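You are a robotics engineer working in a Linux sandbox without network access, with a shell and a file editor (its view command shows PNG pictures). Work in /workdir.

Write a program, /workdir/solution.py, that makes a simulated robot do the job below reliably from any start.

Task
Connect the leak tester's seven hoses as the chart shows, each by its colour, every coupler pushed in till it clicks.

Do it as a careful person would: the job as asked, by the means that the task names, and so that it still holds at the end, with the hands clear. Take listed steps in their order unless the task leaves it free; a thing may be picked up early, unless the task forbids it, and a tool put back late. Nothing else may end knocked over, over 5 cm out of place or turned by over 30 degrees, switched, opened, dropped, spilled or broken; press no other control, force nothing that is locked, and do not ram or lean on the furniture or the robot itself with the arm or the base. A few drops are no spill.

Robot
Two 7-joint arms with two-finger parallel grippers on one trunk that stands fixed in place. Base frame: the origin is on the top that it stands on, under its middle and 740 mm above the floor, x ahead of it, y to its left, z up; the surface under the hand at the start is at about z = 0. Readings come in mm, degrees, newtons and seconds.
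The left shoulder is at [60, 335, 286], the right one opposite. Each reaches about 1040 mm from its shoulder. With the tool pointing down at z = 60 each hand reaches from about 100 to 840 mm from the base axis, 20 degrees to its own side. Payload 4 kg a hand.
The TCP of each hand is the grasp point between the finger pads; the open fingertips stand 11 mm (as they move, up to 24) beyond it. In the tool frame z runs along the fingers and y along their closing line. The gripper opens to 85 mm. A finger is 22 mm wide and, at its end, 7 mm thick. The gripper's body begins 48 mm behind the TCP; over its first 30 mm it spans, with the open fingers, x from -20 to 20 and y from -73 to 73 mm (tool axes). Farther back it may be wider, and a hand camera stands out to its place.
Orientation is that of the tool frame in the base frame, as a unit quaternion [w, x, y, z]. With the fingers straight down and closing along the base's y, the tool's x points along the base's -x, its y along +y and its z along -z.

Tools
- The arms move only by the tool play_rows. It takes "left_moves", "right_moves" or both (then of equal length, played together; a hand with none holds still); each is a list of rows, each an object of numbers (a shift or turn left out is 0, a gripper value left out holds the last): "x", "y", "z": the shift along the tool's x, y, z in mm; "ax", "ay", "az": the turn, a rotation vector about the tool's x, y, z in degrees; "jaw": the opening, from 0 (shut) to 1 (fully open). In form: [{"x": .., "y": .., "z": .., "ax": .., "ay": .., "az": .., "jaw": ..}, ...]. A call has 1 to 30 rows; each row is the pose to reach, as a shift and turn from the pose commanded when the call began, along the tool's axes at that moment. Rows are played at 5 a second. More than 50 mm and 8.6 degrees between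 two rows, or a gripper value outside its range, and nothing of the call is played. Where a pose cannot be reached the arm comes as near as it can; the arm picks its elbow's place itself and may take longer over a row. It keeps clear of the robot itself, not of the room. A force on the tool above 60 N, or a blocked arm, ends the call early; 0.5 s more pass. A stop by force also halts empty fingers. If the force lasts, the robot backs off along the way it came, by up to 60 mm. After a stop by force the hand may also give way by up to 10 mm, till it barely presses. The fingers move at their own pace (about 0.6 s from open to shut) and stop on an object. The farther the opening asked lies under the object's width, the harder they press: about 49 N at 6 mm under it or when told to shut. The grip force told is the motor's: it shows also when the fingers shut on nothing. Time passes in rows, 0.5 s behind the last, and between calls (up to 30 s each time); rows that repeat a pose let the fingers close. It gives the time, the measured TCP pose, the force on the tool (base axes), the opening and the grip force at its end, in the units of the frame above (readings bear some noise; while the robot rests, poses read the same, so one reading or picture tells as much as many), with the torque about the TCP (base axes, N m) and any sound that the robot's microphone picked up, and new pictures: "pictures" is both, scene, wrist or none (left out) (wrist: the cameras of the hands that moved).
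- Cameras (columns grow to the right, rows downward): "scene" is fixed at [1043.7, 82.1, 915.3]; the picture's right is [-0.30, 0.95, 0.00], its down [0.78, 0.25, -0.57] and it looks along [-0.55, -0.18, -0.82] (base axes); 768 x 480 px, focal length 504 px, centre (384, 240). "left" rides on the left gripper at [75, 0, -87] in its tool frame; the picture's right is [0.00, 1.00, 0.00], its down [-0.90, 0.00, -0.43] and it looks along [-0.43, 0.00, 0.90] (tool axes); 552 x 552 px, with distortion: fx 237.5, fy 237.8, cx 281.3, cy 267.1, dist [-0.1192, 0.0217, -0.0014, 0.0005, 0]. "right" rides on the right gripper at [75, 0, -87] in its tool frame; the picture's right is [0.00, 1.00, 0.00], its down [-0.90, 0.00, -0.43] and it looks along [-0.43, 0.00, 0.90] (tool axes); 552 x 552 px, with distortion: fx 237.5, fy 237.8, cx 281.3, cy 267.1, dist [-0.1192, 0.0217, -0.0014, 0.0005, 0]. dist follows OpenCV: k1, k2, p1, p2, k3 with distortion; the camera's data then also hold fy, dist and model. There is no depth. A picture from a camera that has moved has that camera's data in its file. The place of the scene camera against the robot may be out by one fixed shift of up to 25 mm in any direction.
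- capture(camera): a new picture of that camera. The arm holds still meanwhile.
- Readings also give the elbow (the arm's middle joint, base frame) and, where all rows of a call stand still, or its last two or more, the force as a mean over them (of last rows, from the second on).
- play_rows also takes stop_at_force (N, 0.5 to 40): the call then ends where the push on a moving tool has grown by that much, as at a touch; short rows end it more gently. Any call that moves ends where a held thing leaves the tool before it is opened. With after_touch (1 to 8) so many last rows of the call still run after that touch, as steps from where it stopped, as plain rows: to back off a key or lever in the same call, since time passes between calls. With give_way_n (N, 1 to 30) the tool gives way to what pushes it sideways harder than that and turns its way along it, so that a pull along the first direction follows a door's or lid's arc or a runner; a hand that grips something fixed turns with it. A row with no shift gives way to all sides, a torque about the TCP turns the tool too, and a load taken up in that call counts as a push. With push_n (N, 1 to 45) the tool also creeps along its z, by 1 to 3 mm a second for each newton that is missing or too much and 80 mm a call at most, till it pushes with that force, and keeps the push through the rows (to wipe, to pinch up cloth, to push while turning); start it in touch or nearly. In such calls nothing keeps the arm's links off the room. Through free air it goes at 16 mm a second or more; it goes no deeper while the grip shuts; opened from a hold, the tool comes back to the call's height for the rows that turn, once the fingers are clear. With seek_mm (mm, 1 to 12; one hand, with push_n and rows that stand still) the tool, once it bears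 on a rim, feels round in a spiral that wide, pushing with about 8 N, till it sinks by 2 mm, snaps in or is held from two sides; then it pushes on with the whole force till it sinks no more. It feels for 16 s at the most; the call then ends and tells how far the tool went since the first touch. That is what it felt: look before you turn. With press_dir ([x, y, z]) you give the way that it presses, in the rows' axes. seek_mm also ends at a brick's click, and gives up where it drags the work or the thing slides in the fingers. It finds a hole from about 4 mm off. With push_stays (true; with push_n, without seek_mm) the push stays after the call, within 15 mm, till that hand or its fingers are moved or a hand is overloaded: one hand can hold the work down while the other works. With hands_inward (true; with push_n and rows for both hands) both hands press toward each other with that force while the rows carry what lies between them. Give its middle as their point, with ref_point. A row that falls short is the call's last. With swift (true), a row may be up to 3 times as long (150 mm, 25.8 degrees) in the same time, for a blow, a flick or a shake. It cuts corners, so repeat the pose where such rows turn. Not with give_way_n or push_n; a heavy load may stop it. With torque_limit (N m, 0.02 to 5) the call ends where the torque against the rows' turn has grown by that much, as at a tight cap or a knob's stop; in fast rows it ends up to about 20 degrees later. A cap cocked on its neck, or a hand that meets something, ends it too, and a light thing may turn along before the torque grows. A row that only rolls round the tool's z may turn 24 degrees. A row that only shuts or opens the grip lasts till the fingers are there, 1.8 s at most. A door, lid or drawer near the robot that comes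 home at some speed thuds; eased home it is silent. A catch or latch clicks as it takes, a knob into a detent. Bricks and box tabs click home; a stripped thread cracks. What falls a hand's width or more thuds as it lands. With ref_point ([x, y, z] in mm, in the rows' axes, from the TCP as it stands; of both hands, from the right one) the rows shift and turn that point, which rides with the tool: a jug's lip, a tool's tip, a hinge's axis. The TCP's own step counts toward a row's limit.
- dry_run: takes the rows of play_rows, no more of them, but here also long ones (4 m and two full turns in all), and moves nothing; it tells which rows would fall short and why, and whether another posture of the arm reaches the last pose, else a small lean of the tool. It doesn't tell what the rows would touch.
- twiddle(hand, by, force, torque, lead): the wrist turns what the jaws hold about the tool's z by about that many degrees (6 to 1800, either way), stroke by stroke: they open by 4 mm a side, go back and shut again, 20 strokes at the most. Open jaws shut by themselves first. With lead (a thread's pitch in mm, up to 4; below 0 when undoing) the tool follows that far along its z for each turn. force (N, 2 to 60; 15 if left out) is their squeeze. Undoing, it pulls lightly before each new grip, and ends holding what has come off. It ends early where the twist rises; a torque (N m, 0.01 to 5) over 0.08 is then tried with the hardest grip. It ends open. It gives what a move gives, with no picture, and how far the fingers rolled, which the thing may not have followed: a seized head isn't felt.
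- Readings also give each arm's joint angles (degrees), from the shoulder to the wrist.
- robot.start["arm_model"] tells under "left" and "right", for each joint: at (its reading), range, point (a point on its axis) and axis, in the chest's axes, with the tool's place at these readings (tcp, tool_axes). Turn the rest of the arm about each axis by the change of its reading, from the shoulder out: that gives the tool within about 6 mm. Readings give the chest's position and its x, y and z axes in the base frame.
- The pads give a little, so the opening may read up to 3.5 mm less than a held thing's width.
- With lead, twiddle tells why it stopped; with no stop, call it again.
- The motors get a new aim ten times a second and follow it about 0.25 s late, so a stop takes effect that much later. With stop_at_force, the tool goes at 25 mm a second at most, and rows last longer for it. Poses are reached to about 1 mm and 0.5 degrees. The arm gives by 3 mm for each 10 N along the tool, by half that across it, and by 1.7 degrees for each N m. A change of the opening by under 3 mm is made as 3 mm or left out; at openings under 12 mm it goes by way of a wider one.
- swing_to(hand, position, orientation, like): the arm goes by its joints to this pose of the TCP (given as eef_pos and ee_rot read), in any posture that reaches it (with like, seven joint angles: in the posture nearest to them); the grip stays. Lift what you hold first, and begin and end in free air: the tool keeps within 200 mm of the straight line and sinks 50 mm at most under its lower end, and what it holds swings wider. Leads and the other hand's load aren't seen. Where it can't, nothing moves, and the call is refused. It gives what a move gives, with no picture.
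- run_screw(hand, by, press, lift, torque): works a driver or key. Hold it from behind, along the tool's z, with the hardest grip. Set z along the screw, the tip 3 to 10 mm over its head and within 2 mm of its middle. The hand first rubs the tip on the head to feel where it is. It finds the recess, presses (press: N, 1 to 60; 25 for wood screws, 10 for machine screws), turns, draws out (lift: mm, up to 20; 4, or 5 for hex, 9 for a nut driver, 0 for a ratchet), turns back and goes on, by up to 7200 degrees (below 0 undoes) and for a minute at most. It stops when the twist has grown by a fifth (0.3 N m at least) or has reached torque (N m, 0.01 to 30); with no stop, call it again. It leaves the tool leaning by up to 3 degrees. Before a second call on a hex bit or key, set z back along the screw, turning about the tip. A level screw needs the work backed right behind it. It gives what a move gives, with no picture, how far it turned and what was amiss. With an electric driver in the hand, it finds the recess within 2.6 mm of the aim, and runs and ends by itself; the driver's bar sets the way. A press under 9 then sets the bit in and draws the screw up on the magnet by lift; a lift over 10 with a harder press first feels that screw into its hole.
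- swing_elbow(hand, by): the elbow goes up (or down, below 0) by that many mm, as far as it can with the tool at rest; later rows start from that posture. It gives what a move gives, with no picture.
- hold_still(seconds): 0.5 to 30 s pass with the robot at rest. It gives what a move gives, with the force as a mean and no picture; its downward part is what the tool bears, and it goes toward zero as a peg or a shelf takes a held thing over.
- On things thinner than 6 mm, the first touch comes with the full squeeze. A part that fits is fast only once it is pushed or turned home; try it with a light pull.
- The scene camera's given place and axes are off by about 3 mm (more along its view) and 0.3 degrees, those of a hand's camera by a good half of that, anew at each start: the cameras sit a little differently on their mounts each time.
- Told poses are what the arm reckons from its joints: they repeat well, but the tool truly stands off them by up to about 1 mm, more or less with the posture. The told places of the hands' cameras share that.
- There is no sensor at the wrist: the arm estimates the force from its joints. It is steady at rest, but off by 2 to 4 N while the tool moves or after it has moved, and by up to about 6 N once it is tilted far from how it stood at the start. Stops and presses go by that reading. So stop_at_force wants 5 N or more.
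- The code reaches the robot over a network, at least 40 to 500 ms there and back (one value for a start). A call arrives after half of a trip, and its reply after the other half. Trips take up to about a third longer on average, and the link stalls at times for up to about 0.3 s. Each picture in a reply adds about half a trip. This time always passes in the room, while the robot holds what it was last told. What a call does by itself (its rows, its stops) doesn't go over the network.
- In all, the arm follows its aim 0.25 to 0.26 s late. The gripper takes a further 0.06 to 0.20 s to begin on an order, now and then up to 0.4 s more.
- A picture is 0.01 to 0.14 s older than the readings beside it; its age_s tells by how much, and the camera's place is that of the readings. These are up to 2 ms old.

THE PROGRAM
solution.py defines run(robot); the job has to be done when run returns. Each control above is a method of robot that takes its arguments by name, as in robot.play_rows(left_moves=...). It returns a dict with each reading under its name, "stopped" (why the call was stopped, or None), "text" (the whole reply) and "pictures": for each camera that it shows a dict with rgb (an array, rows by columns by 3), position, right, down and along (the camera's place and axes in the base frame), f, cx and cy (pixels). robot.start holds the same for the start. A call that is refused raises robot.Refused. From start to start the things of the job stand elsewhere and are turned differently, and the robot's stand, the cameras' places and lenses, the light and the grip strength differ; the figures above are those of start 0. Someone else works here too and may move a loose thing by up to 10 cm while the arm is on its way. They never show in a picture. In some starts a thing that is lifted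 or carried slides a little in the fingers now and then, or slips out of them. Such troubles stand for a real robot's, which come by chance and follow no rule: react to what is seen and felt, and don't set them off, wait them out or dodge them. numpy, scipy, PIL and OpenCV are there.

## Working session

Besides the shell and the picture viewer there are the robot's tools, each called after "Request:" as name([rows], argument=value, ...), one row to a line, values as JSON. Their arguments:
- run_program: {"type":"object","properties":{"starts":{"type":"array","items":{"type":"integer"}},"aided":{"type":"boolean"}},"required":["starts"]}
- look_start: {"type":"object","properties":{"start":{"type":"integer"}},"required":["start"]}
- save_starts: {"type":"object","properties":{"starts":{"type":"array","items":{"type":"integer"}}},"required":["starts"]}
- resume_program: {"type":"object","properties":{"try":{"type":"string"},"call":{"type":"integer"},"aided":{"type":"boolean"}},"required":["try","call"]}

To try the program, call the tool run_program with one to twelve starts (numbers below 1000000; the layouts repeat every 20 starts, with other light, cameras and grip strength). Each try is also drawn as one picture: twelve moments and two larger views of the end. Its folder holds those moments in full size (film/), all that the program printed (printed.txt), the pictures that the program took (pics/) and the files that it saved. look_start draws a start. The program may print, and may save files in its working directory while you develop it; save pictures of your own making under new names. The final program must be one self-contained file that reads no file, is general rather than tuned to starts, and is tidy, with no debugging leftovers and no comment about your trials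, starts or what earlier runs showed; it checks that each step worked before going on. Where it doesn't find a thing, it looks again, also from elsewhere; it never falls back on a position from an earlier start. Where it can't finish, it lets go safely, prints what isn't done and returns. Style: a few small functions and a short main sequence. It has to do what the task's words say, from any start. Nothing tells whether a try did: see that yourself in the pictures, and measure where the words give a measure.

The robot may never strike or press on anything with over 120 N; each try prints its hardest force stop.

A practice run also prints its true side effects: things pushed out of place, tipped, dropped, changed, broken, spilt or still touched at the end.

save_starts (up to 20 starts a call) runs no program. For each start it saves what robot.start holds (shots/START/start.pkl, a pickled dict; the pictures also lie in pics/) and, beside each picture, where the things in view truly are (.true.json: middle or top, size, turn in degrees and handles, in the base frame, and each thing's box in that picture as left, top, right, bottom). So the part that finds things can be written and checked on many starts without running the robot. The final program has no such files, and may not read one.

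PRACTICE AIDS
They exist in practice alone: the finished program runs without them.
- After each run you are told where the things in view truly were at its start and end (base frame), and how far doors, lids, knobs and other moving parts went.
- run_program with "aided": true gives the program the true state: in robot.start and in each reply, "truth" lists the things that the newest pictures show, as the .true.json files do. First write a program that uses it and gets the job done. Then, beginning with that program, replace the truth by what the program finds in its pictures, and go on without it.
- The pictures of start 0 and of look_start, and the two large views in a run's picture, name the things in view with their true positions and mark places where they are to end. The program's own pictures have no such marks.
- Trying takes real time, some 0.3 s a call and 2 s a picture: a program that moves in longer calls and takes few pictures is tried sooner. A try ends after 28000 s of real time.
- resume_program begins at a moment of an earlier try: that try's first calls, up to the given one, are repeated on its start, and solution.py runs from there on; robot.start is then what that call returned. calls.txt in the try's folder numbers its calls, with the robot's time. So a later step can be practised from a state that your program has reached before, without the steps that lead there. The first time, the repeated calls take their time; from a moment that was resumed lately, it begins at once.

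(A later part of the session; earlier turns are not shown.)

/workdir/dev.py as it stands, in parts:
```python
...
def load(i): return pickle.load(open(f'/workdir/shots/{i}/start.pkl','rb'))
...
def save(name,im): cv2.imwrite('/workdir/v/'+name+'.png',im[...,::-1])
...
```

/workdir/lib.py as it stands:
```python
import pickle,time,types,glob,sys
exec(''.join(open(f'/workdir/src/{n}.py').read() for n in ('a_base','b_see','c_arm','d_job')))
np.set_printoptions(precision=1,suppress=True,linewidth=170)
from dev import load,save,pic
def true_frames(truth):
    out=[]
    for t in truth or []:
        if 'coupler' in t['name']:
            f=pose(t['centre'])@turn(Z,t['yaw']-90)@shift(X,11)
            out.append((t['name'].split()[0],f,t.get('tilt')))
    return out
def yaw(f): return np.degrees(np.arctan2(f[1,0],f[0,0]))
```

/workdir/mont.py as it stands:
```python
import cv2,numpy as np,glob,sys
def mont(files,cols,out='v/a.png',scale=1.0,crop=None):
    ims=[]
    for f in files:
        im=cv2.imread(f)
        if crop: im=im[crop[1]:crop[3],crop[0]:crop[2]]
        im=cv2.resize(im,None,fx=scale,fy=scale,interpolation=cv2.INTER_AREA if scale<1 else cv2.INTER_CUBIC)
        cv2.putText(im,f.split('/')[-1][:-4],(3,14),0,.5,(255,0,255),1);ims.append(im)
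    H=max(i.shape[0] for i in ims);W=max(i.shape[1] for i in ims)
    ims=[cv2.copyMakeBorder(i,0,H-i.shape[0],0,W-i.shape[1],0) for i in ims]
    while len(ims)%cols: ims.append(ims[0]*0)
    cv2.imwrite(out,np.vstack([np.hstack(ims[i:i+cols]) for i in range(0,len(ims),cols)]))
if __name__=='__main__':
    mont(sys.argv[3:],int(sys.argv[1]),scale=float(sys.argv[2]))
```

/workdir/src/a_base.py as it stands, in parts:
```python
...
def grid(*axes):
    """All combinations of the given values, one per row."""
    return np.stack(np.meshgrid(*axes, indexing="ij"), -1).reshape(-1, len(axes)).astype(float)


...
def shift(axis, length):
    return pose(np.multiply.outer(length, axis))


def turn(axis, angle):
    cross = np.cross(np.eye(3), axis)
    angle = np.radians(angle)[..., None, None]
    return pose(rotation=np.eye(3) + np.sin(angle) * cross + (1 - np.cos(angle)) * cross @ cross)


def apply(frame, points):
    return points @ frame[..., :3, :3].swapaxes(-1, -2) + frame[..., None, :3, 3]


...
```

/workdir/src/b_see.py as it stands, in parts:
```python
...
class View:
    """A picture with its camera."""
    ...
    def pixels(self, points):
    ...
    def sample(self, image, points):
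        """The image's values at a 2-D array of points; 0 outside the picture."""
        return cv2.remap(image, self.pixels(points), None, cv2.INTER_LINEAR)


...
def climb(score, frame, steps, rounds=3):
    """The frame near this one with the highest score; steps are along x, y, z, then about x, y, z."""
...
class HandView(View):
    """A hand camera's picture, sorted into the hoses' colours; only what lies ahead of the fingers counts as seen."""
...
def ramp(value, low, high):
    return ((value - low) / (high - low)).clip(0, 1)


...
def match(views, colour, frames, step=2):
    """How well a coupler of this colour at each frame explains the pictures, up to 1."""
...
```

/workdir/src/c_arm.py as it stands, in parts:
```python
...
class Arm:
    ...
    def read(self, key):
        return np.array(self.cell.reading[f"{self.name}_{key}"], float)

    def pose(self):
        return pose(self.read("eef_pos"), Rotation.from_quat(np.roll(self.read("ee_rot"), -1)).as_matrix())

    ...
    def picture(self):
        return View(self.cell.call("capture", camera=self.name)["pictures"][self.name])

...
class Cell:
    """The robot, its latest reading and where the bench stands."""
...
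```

View /workdir/v/a.png

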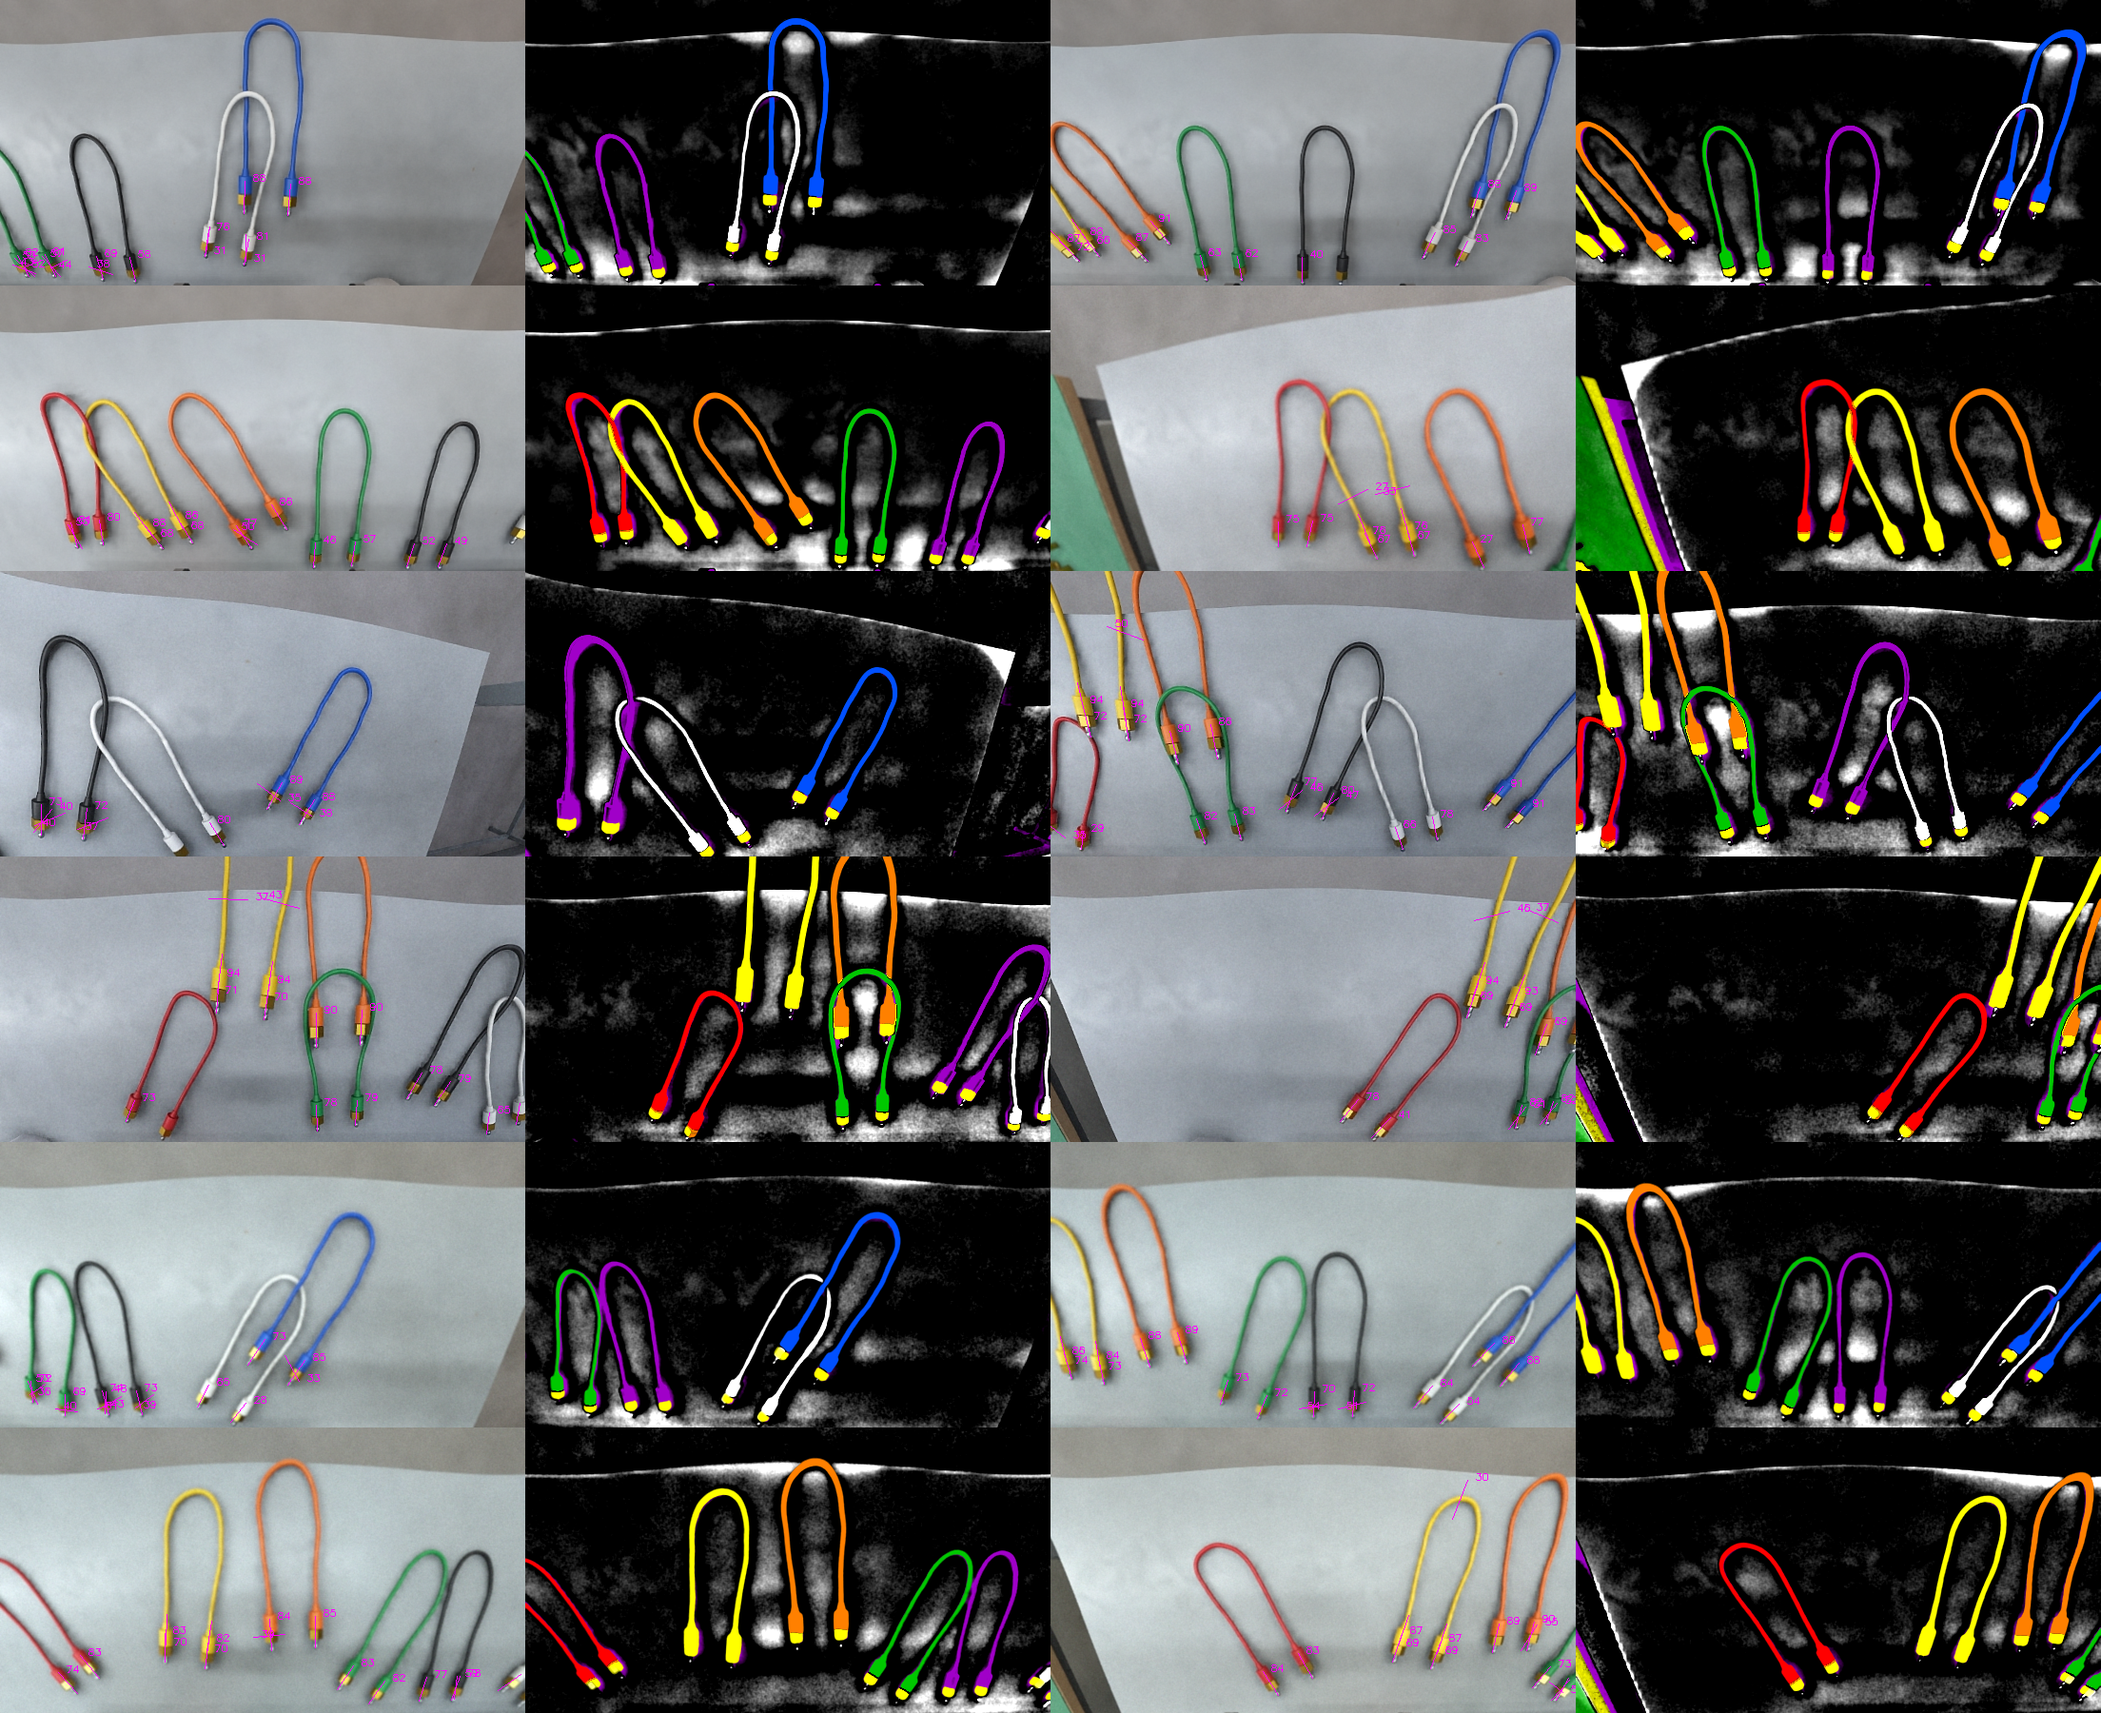

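```bash
cd /workdir && cat > p4.py <<'EOF'
from lib import *
ims=[]
for i in (0,1,2,3,4,5,11,12):
    s=load(i);c=Cell(types.SimpleNamespace(start=s))
    for a in c.arms[::-1][:1]:
        v=View(s['pictures'][a.name]);T=a.pose();print(i,(inv(T)@v.pose)[:3,3],v.focal,v.centre,v.dist.round(3).tolist(),a.read('opening'))
        row=[]
        for sg in (-1,1):
            P=grid((-11,11),(sg*42.6,sg*49.6),(11,-10))
            px=v.pixels(apply(T,P));c0=(int(281+sg*92),325)
            im=cv2.resize((255*(v.rgb[c0[1]-40:c0[1]+30,c0[0]-40:c0[0]+40]/255)**.6).astype(np.uint8),None,fx=5,fy=5,interpolation=cv2.INTER_CUBIC)
            for p in px: cv2.circle(im,tuple(((p-(c0[0]-40,c0[1]-40)+.5)*5).astype(int)),2,(255,0,255),-1)
            row.append(im)
        ims.append(np.hstack(row))
save('a',np.vstack([np.hstack(ims[i:i+2]) for i in range(0,len(ims),2)]))
EOF
python p4.py
```

```text
0 [ 76.1  -1.6 -86.7] [237.5 237.8] [281.3 267.1] [-0.119, 0.022, -0.001, 0.0, 0.0] 85.2
1 [ 74.6  -2.1 -86.6] [237.5 237.8] [281.3 267.1] [-0.119, 0.022, -0.001, 0.0, 0.0] 85.2
2 [ 77.    1.2 -86.4] [237.5 237.8] [281.3 267.1] [-0.119, 0.022, -0.001, 0.0, 0.0] 85.2
3 [ 73.9  -1.9 -86.5] [237.5 237.8] [281.3 267.1] [-0.119, 0.022, -0.001, 0.0, 0.0] 85.2
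4 [ 76.6   1.4 -86.8] [237.5 237.8] [281.3 267.1] [-0.119, 0.022, -0.001, 0.0, 0.0] 85.2
5 [ 74.   -1.7 -86.6] [237.5 237.8] [281.3 267.1] [-0.119, 0.022, -0.001, 0.0, 0.0] 85.1
11 [ 73.6  -1.7 -86.8] [237.5 237.8] [281.3 267.1] [-0.119, 0.022, -0.001, 0.0, 0.0] 85.1
12 [ 75.9  -1.6 -86.6] [237.5 237.8] [281.3 267.1] [-0.119, 0.022, -0.001, 0.0, 0.0] 85.1
```

View /workdir/v/a.png

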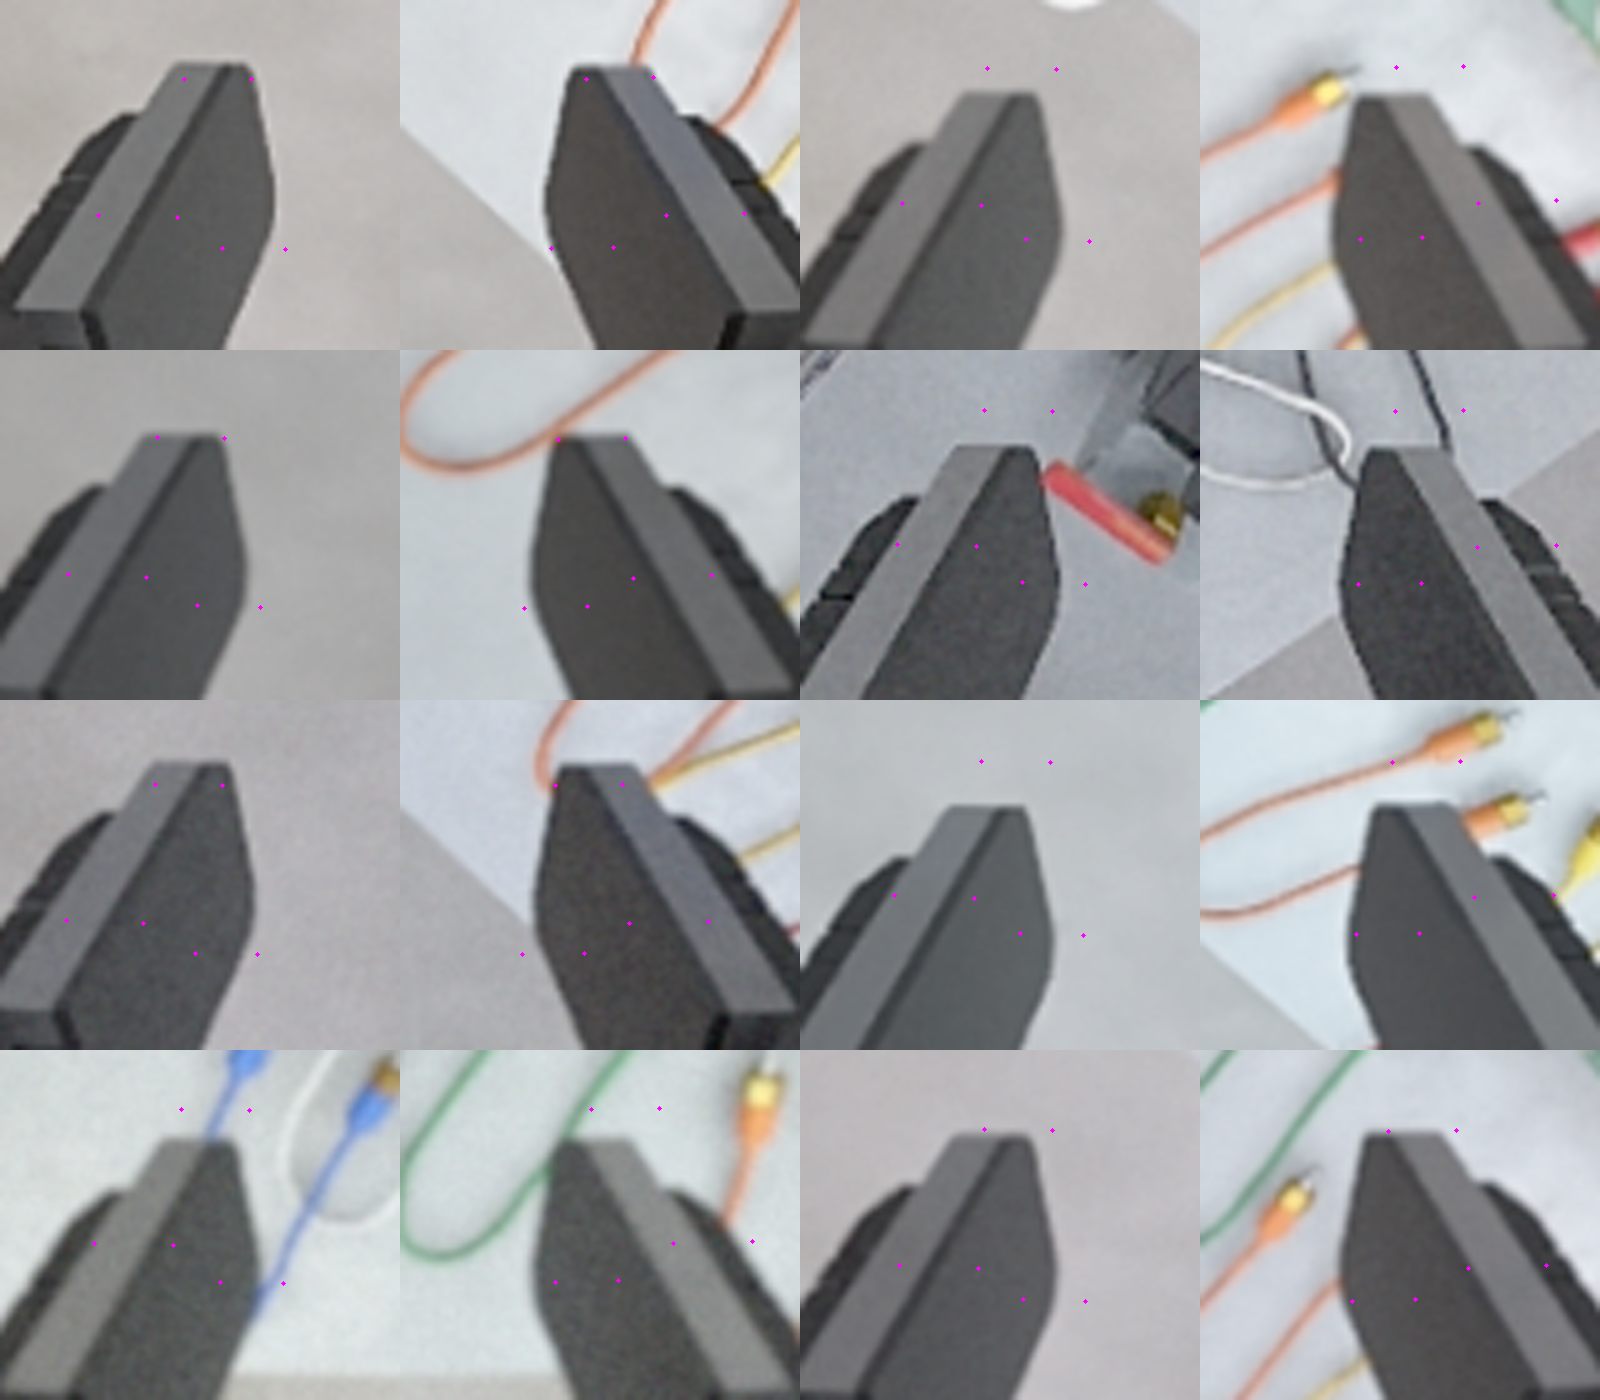

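```bash
cd /workdir && cat >> src/b_see.py <<'EOF'


def camera_error(view, tool):
    """The shift, in the camera's own axes, that lays the open fingertips' outline over its picture."""
    edges = [((11, 43.5, 11), (11, 49, 11), Z), ((8, 42.6, 11), (-8, 42.6, 11), -Y), ((11, 50, 10), (11, 50, -2), Y)]
    outer, inner = (np.concatenate([np.linspace(a, b, 10) + side * out for a, b, out in edges]) for side in (1, -1))
    outer, inner = (apply(inv(view.pose) @ tool, np.r_[points, points * (1, -1, 1)]) for points in (outer, inner))
    grey = cv2.GaussianBlur(view.rgb.max(2), (0, 0), 1)
    bright = ramp(grey / np.percentile(grey, 75), .3, .75).astype(np.float32)

    def contrast(errors):
        frames = view.pose @ inv(errors)
        return (view.sample(bright, apply(frames, outer)) - view.sample(bright, apply(frames, inner))).mean(1)

    errors = pose(grid(range(-6, 7), range(-6, 7), (-2, 0, 2)))
    return climb(contrast, errors[contrast(errors).argmax()], (.6, .6, 1.2, 0, 0, 0))
EOF
cat > p5.py <<'EOF'
from lib import *
E=[]
for i in range(20):
    s=load(i);c=Cell(types.SimpleNamespace(start=s));r=[]
    for a in c.arms:
        v=View(s['pictures'][a.name]);e,sc=camera_error(v,a.pose());r+=[e[:3,3],round(sc,2),(inv(a.pose())@v.pose@e)[:3,3]];E.append(np.r_[e[:3,3],r[-1]])
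    print(i,*r)
print(np.mean(E,0),np.std(E,0))
for d in ('008_start0','008_start3','008_start11'):
    S=pickle.load(open(f'runs/{d}/survey.pkl','rb'));c=Cell(types.SimpleNamespace(start=S['start']))
    for cam,p,truth in S['shots']:
        a=[a for a in c.arms if a.name==cam][0];v=View(p)
        tool=v.pose@inv(View(S['start']['pictures'][cam]).pose)@a.pose()
        e,sc=camera_error(v,tool);print(d,cam,e[:3,3],round(sc,2))
EOF
python p5.py
```

```text
0 [ 2.1 -4.4  2. ] 0.61 [ 77.1   2.1 -83.2] [ 0.8  1.  -1.4] 0.61 [ 75.8  -0.7 -88.4]
1 [-0.4 -3.3 -0.6] 0.52 [ 77.6   0.1 -85.7] [ 3.1 -3.3 -2.9] 0.56 [ 78.8   1.1 -87.8]
2 [ 1.  -2.7 -0.3] 0.58 [ 78.1  -0.1 -85.7] [0.4 0.1 0.6] 0.63 [ 76.6   1.7 -85.9]
3 [-0.4 -4.3 -1.5] 0.5 [ 79.1   0.4 -86.2] [ 2.5 -4.3 -2. ] 0.5 [ 78.6   0.5 -86.4]
4 [ 0.3 -2.3  2.6] 0.63 [ 76.4  -0.4 -83.3] [-0.4  1.7 -0.6] 0.57 [ 75.3   1.  -88. ]
5 [ 0.5 -1.1 -0.3] 0.6 [ 75.9   1.4 -86.2] [ 2.1 -4.3  1.4] 0.64 [ 77.2   0.4 -83.4]
6 [-1.   1.2 -3.2] 0.68 [ 76.1  -0.6 -89.7] [-1.4 -5.   1.4] 0.6 [ 77.   -0.2 -82.9]
7 [ 1.8 -0.6 -2. ] 0.63 [ 76.6   2.4 -88.1] [-0.5 -2.3 -3.2] 0.61 [ 76.2  -0.8 -88.4]
8 [-0.4 -2.9 -2.6] 0.6 [ 78.3  -0.1 -87.9] [ 1.8 -1.5 -1.7] 0.56 [ 77.3   0.2 -87.8]
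9 [-1.4 -1.6  2.9] 0.65 [ 75.1  -0.6 -83.4] [-3.1 -2.  -2. ] 0.6 [ 76.   -4.4 -87.5]
10 [-0.6 -0.8 -1.7] 0.52 [ 77.5  -0.4 -87.6] [-2.3 -2.5  2.9] 0.6 [ 75.4  -0.2 -82.8]
11 [-0.7 -1.2 -3.2] 0.51 [ 77.4   0.2 -89.1] [ 2.5 -3.7 -2.6] 0.53 [ 78.1   0.9 -87.6]
12 [ 0.7 -2.3  1.1] 0.63 [ 76.    0.8 -84.5] [ 2.5 -0.7  0. ] 0.64 [ 76.5   0.8 -86.3]
13 [-0.3 -1.9  0. ] 0.52 [ 77.2  -0.9 -86. ] [-2.1  0.3 -0.6] 0.47 [ 76.3  -0.3 -87. ]
14 [-0.1 -3.  -0.6] 0.49 [ 77.1  -0.  -86. ] [5.2 0.  2.6] 0.33 [ 74.4   3.3 -83.9]
15 [-0.4 -0.6 -2.6] 0.65 [ 77.3  -1.3 -88.9] [-2.9 -1.1 -1.4] 0.58 [ 77.3  -1.  -87.2]
16 [-1.8 -2.  -2.9] 0.64 [ 78.6  -0.9 -88.4] [ 0.4 -2.7 -1.4] 0.59 [ 75.8   0.1 -86.8]
17 [ 0.  -0.6 -2. ] 0.6 [ 76.3   0.8 -88.3] [ 1.5 -3.1  1.4] 0.57 [ 75.6   0.7 -84. ]
18 [ 0.7 -0.8 -1.1] 0.6 [ 76.4   0.2 -87.1] [-0.3 -0.3 -2.9] 0.6 [ 77.7   1.3 -88.9]
19 [ 0.4 -1.3 -2. ] 0.52 [ 77.6   0.1 -88. ] [ 0.4 -1.6 -1.1] 0.59 [ 77.1   1.7 -87. ]
[  0.3  -1.8  -0.8  76.9   0.2 -86.5] [1.7 1.6 1.8 1.1 1.2 1.9]
008_start0 right [ 0.8  1.1 -3.5] 0.44
008_start0 right [ 1.   1.1 -3.5] 0.38
008_start0 right [ 1.   1.2 -3.5] 0.36
008_start0 left [ 2.3 -4.5  1.1] 0.5
008_start3 right [ 2.5 -4.2 -2.3] 0.45
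008_start3 right [ 2.5 -4.2 -2.9] 0.46
008_start3 right [ 2.5 -4.  -2.6] 0.45
008_start3 right [ 2.5 -3.9 -2.3] 0.41
008_start11 right [ 2.3 -3.9 -4.1] 0.45
008_start11 right [ 2.6 -3.8 -4.4] 0.39
008_start11 right [ 2.5 -3.5 -4.1] 0.43
008_start11 left [-0.5 -1.1 -3.8] 0.51
```

```bash
cd /workdir && python - <<'EOF'
s=open('src/b_see.py').read()
i=s.index('def camera_error')
s=s[:i]+'''def camera_error(view, tool, grey):
    """The shift, in the camera's own axes, that lays the open fingertips' outline over a grey picture of them."""
    edges = [((9, 43.5, 11), (9, 49, 11), Z), ((7, 42.6, 11), (-7, 42.6, 11), -Y), ((9, 50, 10), (9, 50, -2), Y)]
    outer, inner = (np.concatenate([np.linspace(a, b, 10) + side * out for a, b, out in edges]) for side in (.8, -.8))
    outer, inner = (apply(inv(view.pose) @ tool, np.r_[points, points * (1, -1, 1)]) for points in (outer, inner))
    grey = cv2.GaussianBlur(grey, (0, 0), 1)

    def contrast(errors):
        frames = view.pose @ inv(errors)
        return (view.sample(grey, apply(frames, outer)) - view.sample(grey, apply(frames, inner))).mean(1)

    errors = pose(grid(range(-6, 7), range(-6, 7), (-3, 0, 3)))
    return climb(contrast, errors[contrast(errors).argmax()], (.6, .6, 1.2, 0, 0, 0))
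'''
open('src/b_see.py','w').write(s)
EOF
cat > p5.py <<'EOF'
from lib import *
E=[]
for i in range(20):
    s=load(i);c=Cell(types.SimpleNamespace(start=s));r=[]
    for a in c.arms:
        v=View(s['pictures'][a.name]);e,sc=camera_error(v,a.pose(),v.rgb.max(2));r+=[e[:3,3],round(sc,2),(inv(a.pose())@v.pose@e)[:3,3]];E.append(np.r_[e[:3,3],r[-1]])
    if i in (0,3,11,14,9):print(i,*r)
print(np.mean(E,0),np.std(E,0))
for d in ('008_start0','008_start3','008_start11'):
    S=pickle.load(open(f'runs/{d}/survey.pkl','rb'));c=Cell(types.SimpleNamespace(start=S['start']))
    G={k:p['rgb'].max(2).astype(np.float32) for k,p in S['start']['pictures'].items()}
    for cam,p,truth in S['shots']:
        a=[a for a in c.arms if a.name==cam][0];v=View(p);G[cam]=np.maximum(G[cam],v.rgb.max(2))
        tool=v.pose@inv(View(S['start']['pictures'][cam]).pose)@a.pose()
        e,sc=camera_error(v,tool,G[cam]);line=[]
        v=HandView(p,S['bench']);v.pose=v.pose@e
        for col,g,_ in true_frames(truth):
            f,s=climb(lambda t:match([v],col,t),g,(3,3,0,0,0,4))
            if s>.6:line.append('%s(%.1f %.1f)'%(col[:3],*(inv(g)@f)[:2,3]))
        print(d,cam,e[:3,3],round(sc),*line)
EOF
python p5.py
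```

```text
0 [ 2.1 -2.   2.7] 59.39 [ 74.7   2.1 -83.7] [ 0.8  3.3 -1.2] 70.64 [ 73.6  -0.7 -89.2]
3 [-0.4 -2.  -0.6] 51.74 [ 76.6   0.4 -86.3] [ 2.5 -2.  -0.9] 48.31 [ 76.1   0.5 -86.4]
9 [-1.5  0.7  3.3] 65.26 [ 72.8  -0.7 -84. ] [-3.1 -0.1 -1.8] 60.05 [ 74.3  -4.4 -88.2]
11 [-0.7  1.2 -2.7] 66.91 [ 75.1   0.2 -89.6] [ 2.5 -1.4 -2.1] 59.49 [ 75.8   0.9 -88.1]
14 [-0.1 -0.8  0. ] 45.34 [ 74.9  -0.  -86.4] [5.  2.3 3.6] 36.29 [ 71.9   3.1 -84. ]
[  0.2   0.5  -0.1  74.5   0.2 -86.9] [1.6 1.6 2.  1.2 1.2 2. ]
008_start0 right [ 0.8  3.1 -1.5] 65 blu(-0.0 -3.8) blu(0.7 -3.0) whi(1.5 -2.2) whi(1.7 -2.2) bla(3.8 -3.7) gre(1.6 -4.4) gre(1.7 -4.5)
008_start0 right [ 0.8  3.1 -1.5] 65 blu(-0.7 -3.8) blu(-0.0 -3.8) whi(0.7 -3.0) whi(0.8 -2.3) gre(0.8 -3.0) gre(3.0 -3.8) ora(-0.8 -3.8) ora(-0.0 -3.7)
008_start0 right [ 0.8  3.1 -1.5] 62 ora(-1.5 -3.0) ora(-0.8 -3.0)
008_start0 left [ 2.1 -2.   2.7] 53 ora(3.0 -0.7)
008_start3 right [ 2.4 -2.  -1.2] 49 blu(4.5 -3.0) blu(3.8 -2.2) whi(0.8 -3.7) bla(5.2 -3.2) bla(4.5 -3.8)
008_start3 right [ 2.5 -2.  -0.9] 48 blu(3.8 -3.8) blu(3.0 -3.0) whi(0.1 -4.5) whi(0.1 -4.5) bla(4.5 -3.0) bla(3.7 -3.8) gre(0.9 -4.4) gre(2.4 -4.4) ora(2.3 -3.8) ora(2.4 -4.4)
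008_start3 right [ 2.5 -2.  -0.9] 48 whi(-1.3 -5.5) bla(4.5 -2.3) bla(3.7 -3.0) gre(1.0 -4.5) gre(0.8 -4.4) ora(2.4 -4.5) ora(1.6 -4.6)
008_start3 right [ 2.5 -2.  -0.9] 48 gre(0.2 -5.2) gre(0.9 -4.5) ora(1.7 -6.2)
008_start11 right [ 2.5 -1.3 -2.1] 56 blu(3.8 -0.8) blu(3.0 -0.0) whi(3.8 -0.0) bla(6.0 -3.7) bla(5.2 -3.8) gre(4.5 -0.7) gre(4.5 0.0)
008_start11 right [ 2.5 -1.3 -2.1] 55 blu(3.0 0.8) blu(2.4 0.7) whi(3.8 0.0) bla(5.4 -2.3) bla(5.3 -2.3) gre(5.2 -0.8) gre(4.5 -0.7) ora(3.8 -2.2) ora(4.5 -2.3)
008_start11 right [ 2.5 -1.3 -2.1] 55 bla(6.0 0.8) bla(5.2 0.0) gre(4.5 0.0) gre(4.5 0.0) ora(3.1 -2.3) ora(3.0 -2.3)
008_start11 left [-0.7  1.3 -2.4] 66 gre(-1.5 2.1) ora(0.0 3.0) ora(0.0 3.0)
```

```bash
cd /workdir && python - <<'EOF'
s=open('src/b_see.py').read()
open('src/b_see.py','w').write(s[:s.index('\n\ndef camera_error')])
EOF
python mont.py 5 1 runs/004_start10/pics/0{29,30,32,34,36}_right.png >/dev/null; python -c "
from mont import mont
mont(['runs/004_start10/pics/0%d_right.png'%k for k in (29,30,32,34,36)],5,scale=3.5,crop=(236,270,326,450))"
```

```text
(no output)
```

View /workdir/v/a.png

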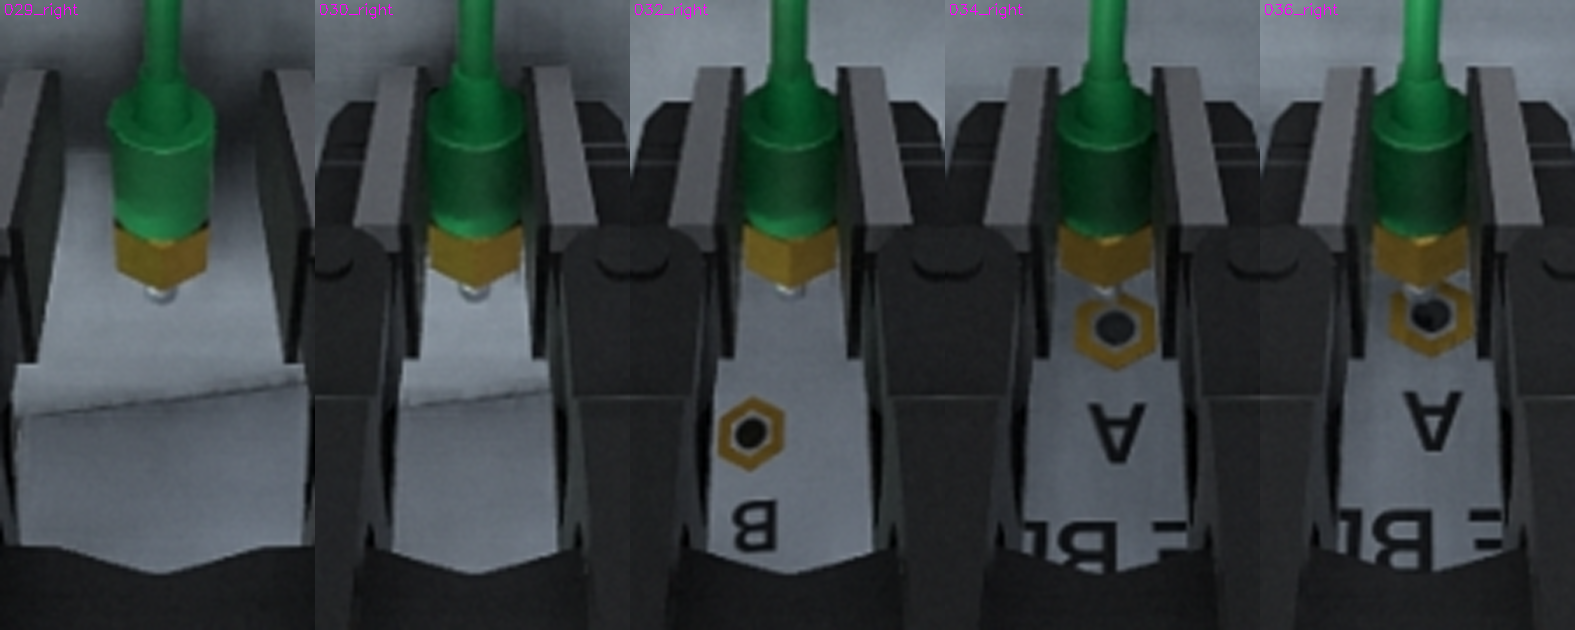

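```bash
cd /workdir && cat > p6.py <<'EOF'
from lib import *
L=pickle.load(open('layouts.pkl','rb'))
ims=[]
for i in range(20):
    s=load(i);x,y,yw=L[i];B=pose((x,y,0))@turn(Z,yw-90)@shift(Y,-356)
    r=[]
    for k in ('left','right'):
        v=View(s['pictures'][k]);P=apply(B,grid(range(30,280,10),range(-100,800,10),[0]))[None];px=v.pixels(P)[0];ok=(px>0).all(1)&(px<(550,288)).all(1)
        if ok.sum()>30: r.append((k,np.percentile(v.sample(v.rgb,P)[0][ok].mean(1),[10,50,90]).astype(int).tolist()))
    print(i,r)
EOF
python p6.py
```

```text
0 [('left', [112, 162, 177]), ('right', [116, 163, 191])]
1 [('left', [111, 164, 181]), ('right', [142, 176, 197])]
2 [('left', [121, 166, 189]), ('right', [96, 137, 163])]
3 [('left', [127, 173, 197]), ('right', [94, 136, 158])]
4 [('left', [86, 127, 139]), ('right', [110, 150, 170])]
5 [('left', [144, 211, 231]), ('right', [139, 186, 203])]
6 [('left', [105, 167, 183]), ('right', [112, 152, 173])]
7 [('left', [115, 161, 177]), ('right', [112, 154, 176])]
8 [('left', [131, 182, 197]), ('right', [159, 199, 226])]
9 [('left', [113, 155, 175]), ('right', [139, 173, 198])]
10 [('left', [114, 158, 173]), ('right', [122, 173, 204])]
11 [('left', [145, 184, 199]), ('right', [129, 185, 202])]
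12 [('left', [107, 160, 182]), ('right', [146, 174, 187])]
13 [('left', [116, 161, 176]), ('right', [113, 147, 170])]
14 [('left', [116, 148, 173]), ('right', [109, 143, 167])]
15 [('left', [97, 161, 180]), ('right', [136, 173, 195])]
16 [('left', [104, 156, 178]), ('right', [120, 164, 184])]
17 [('left', [155, 212, 231]), ('right', [137, 184, 208])]
18 [('left', [136, 194, 220]), ('right', [152, 220, 240])]
19 [('left', [128, 170, 186]), ('right', [115, 148, 174])]
```

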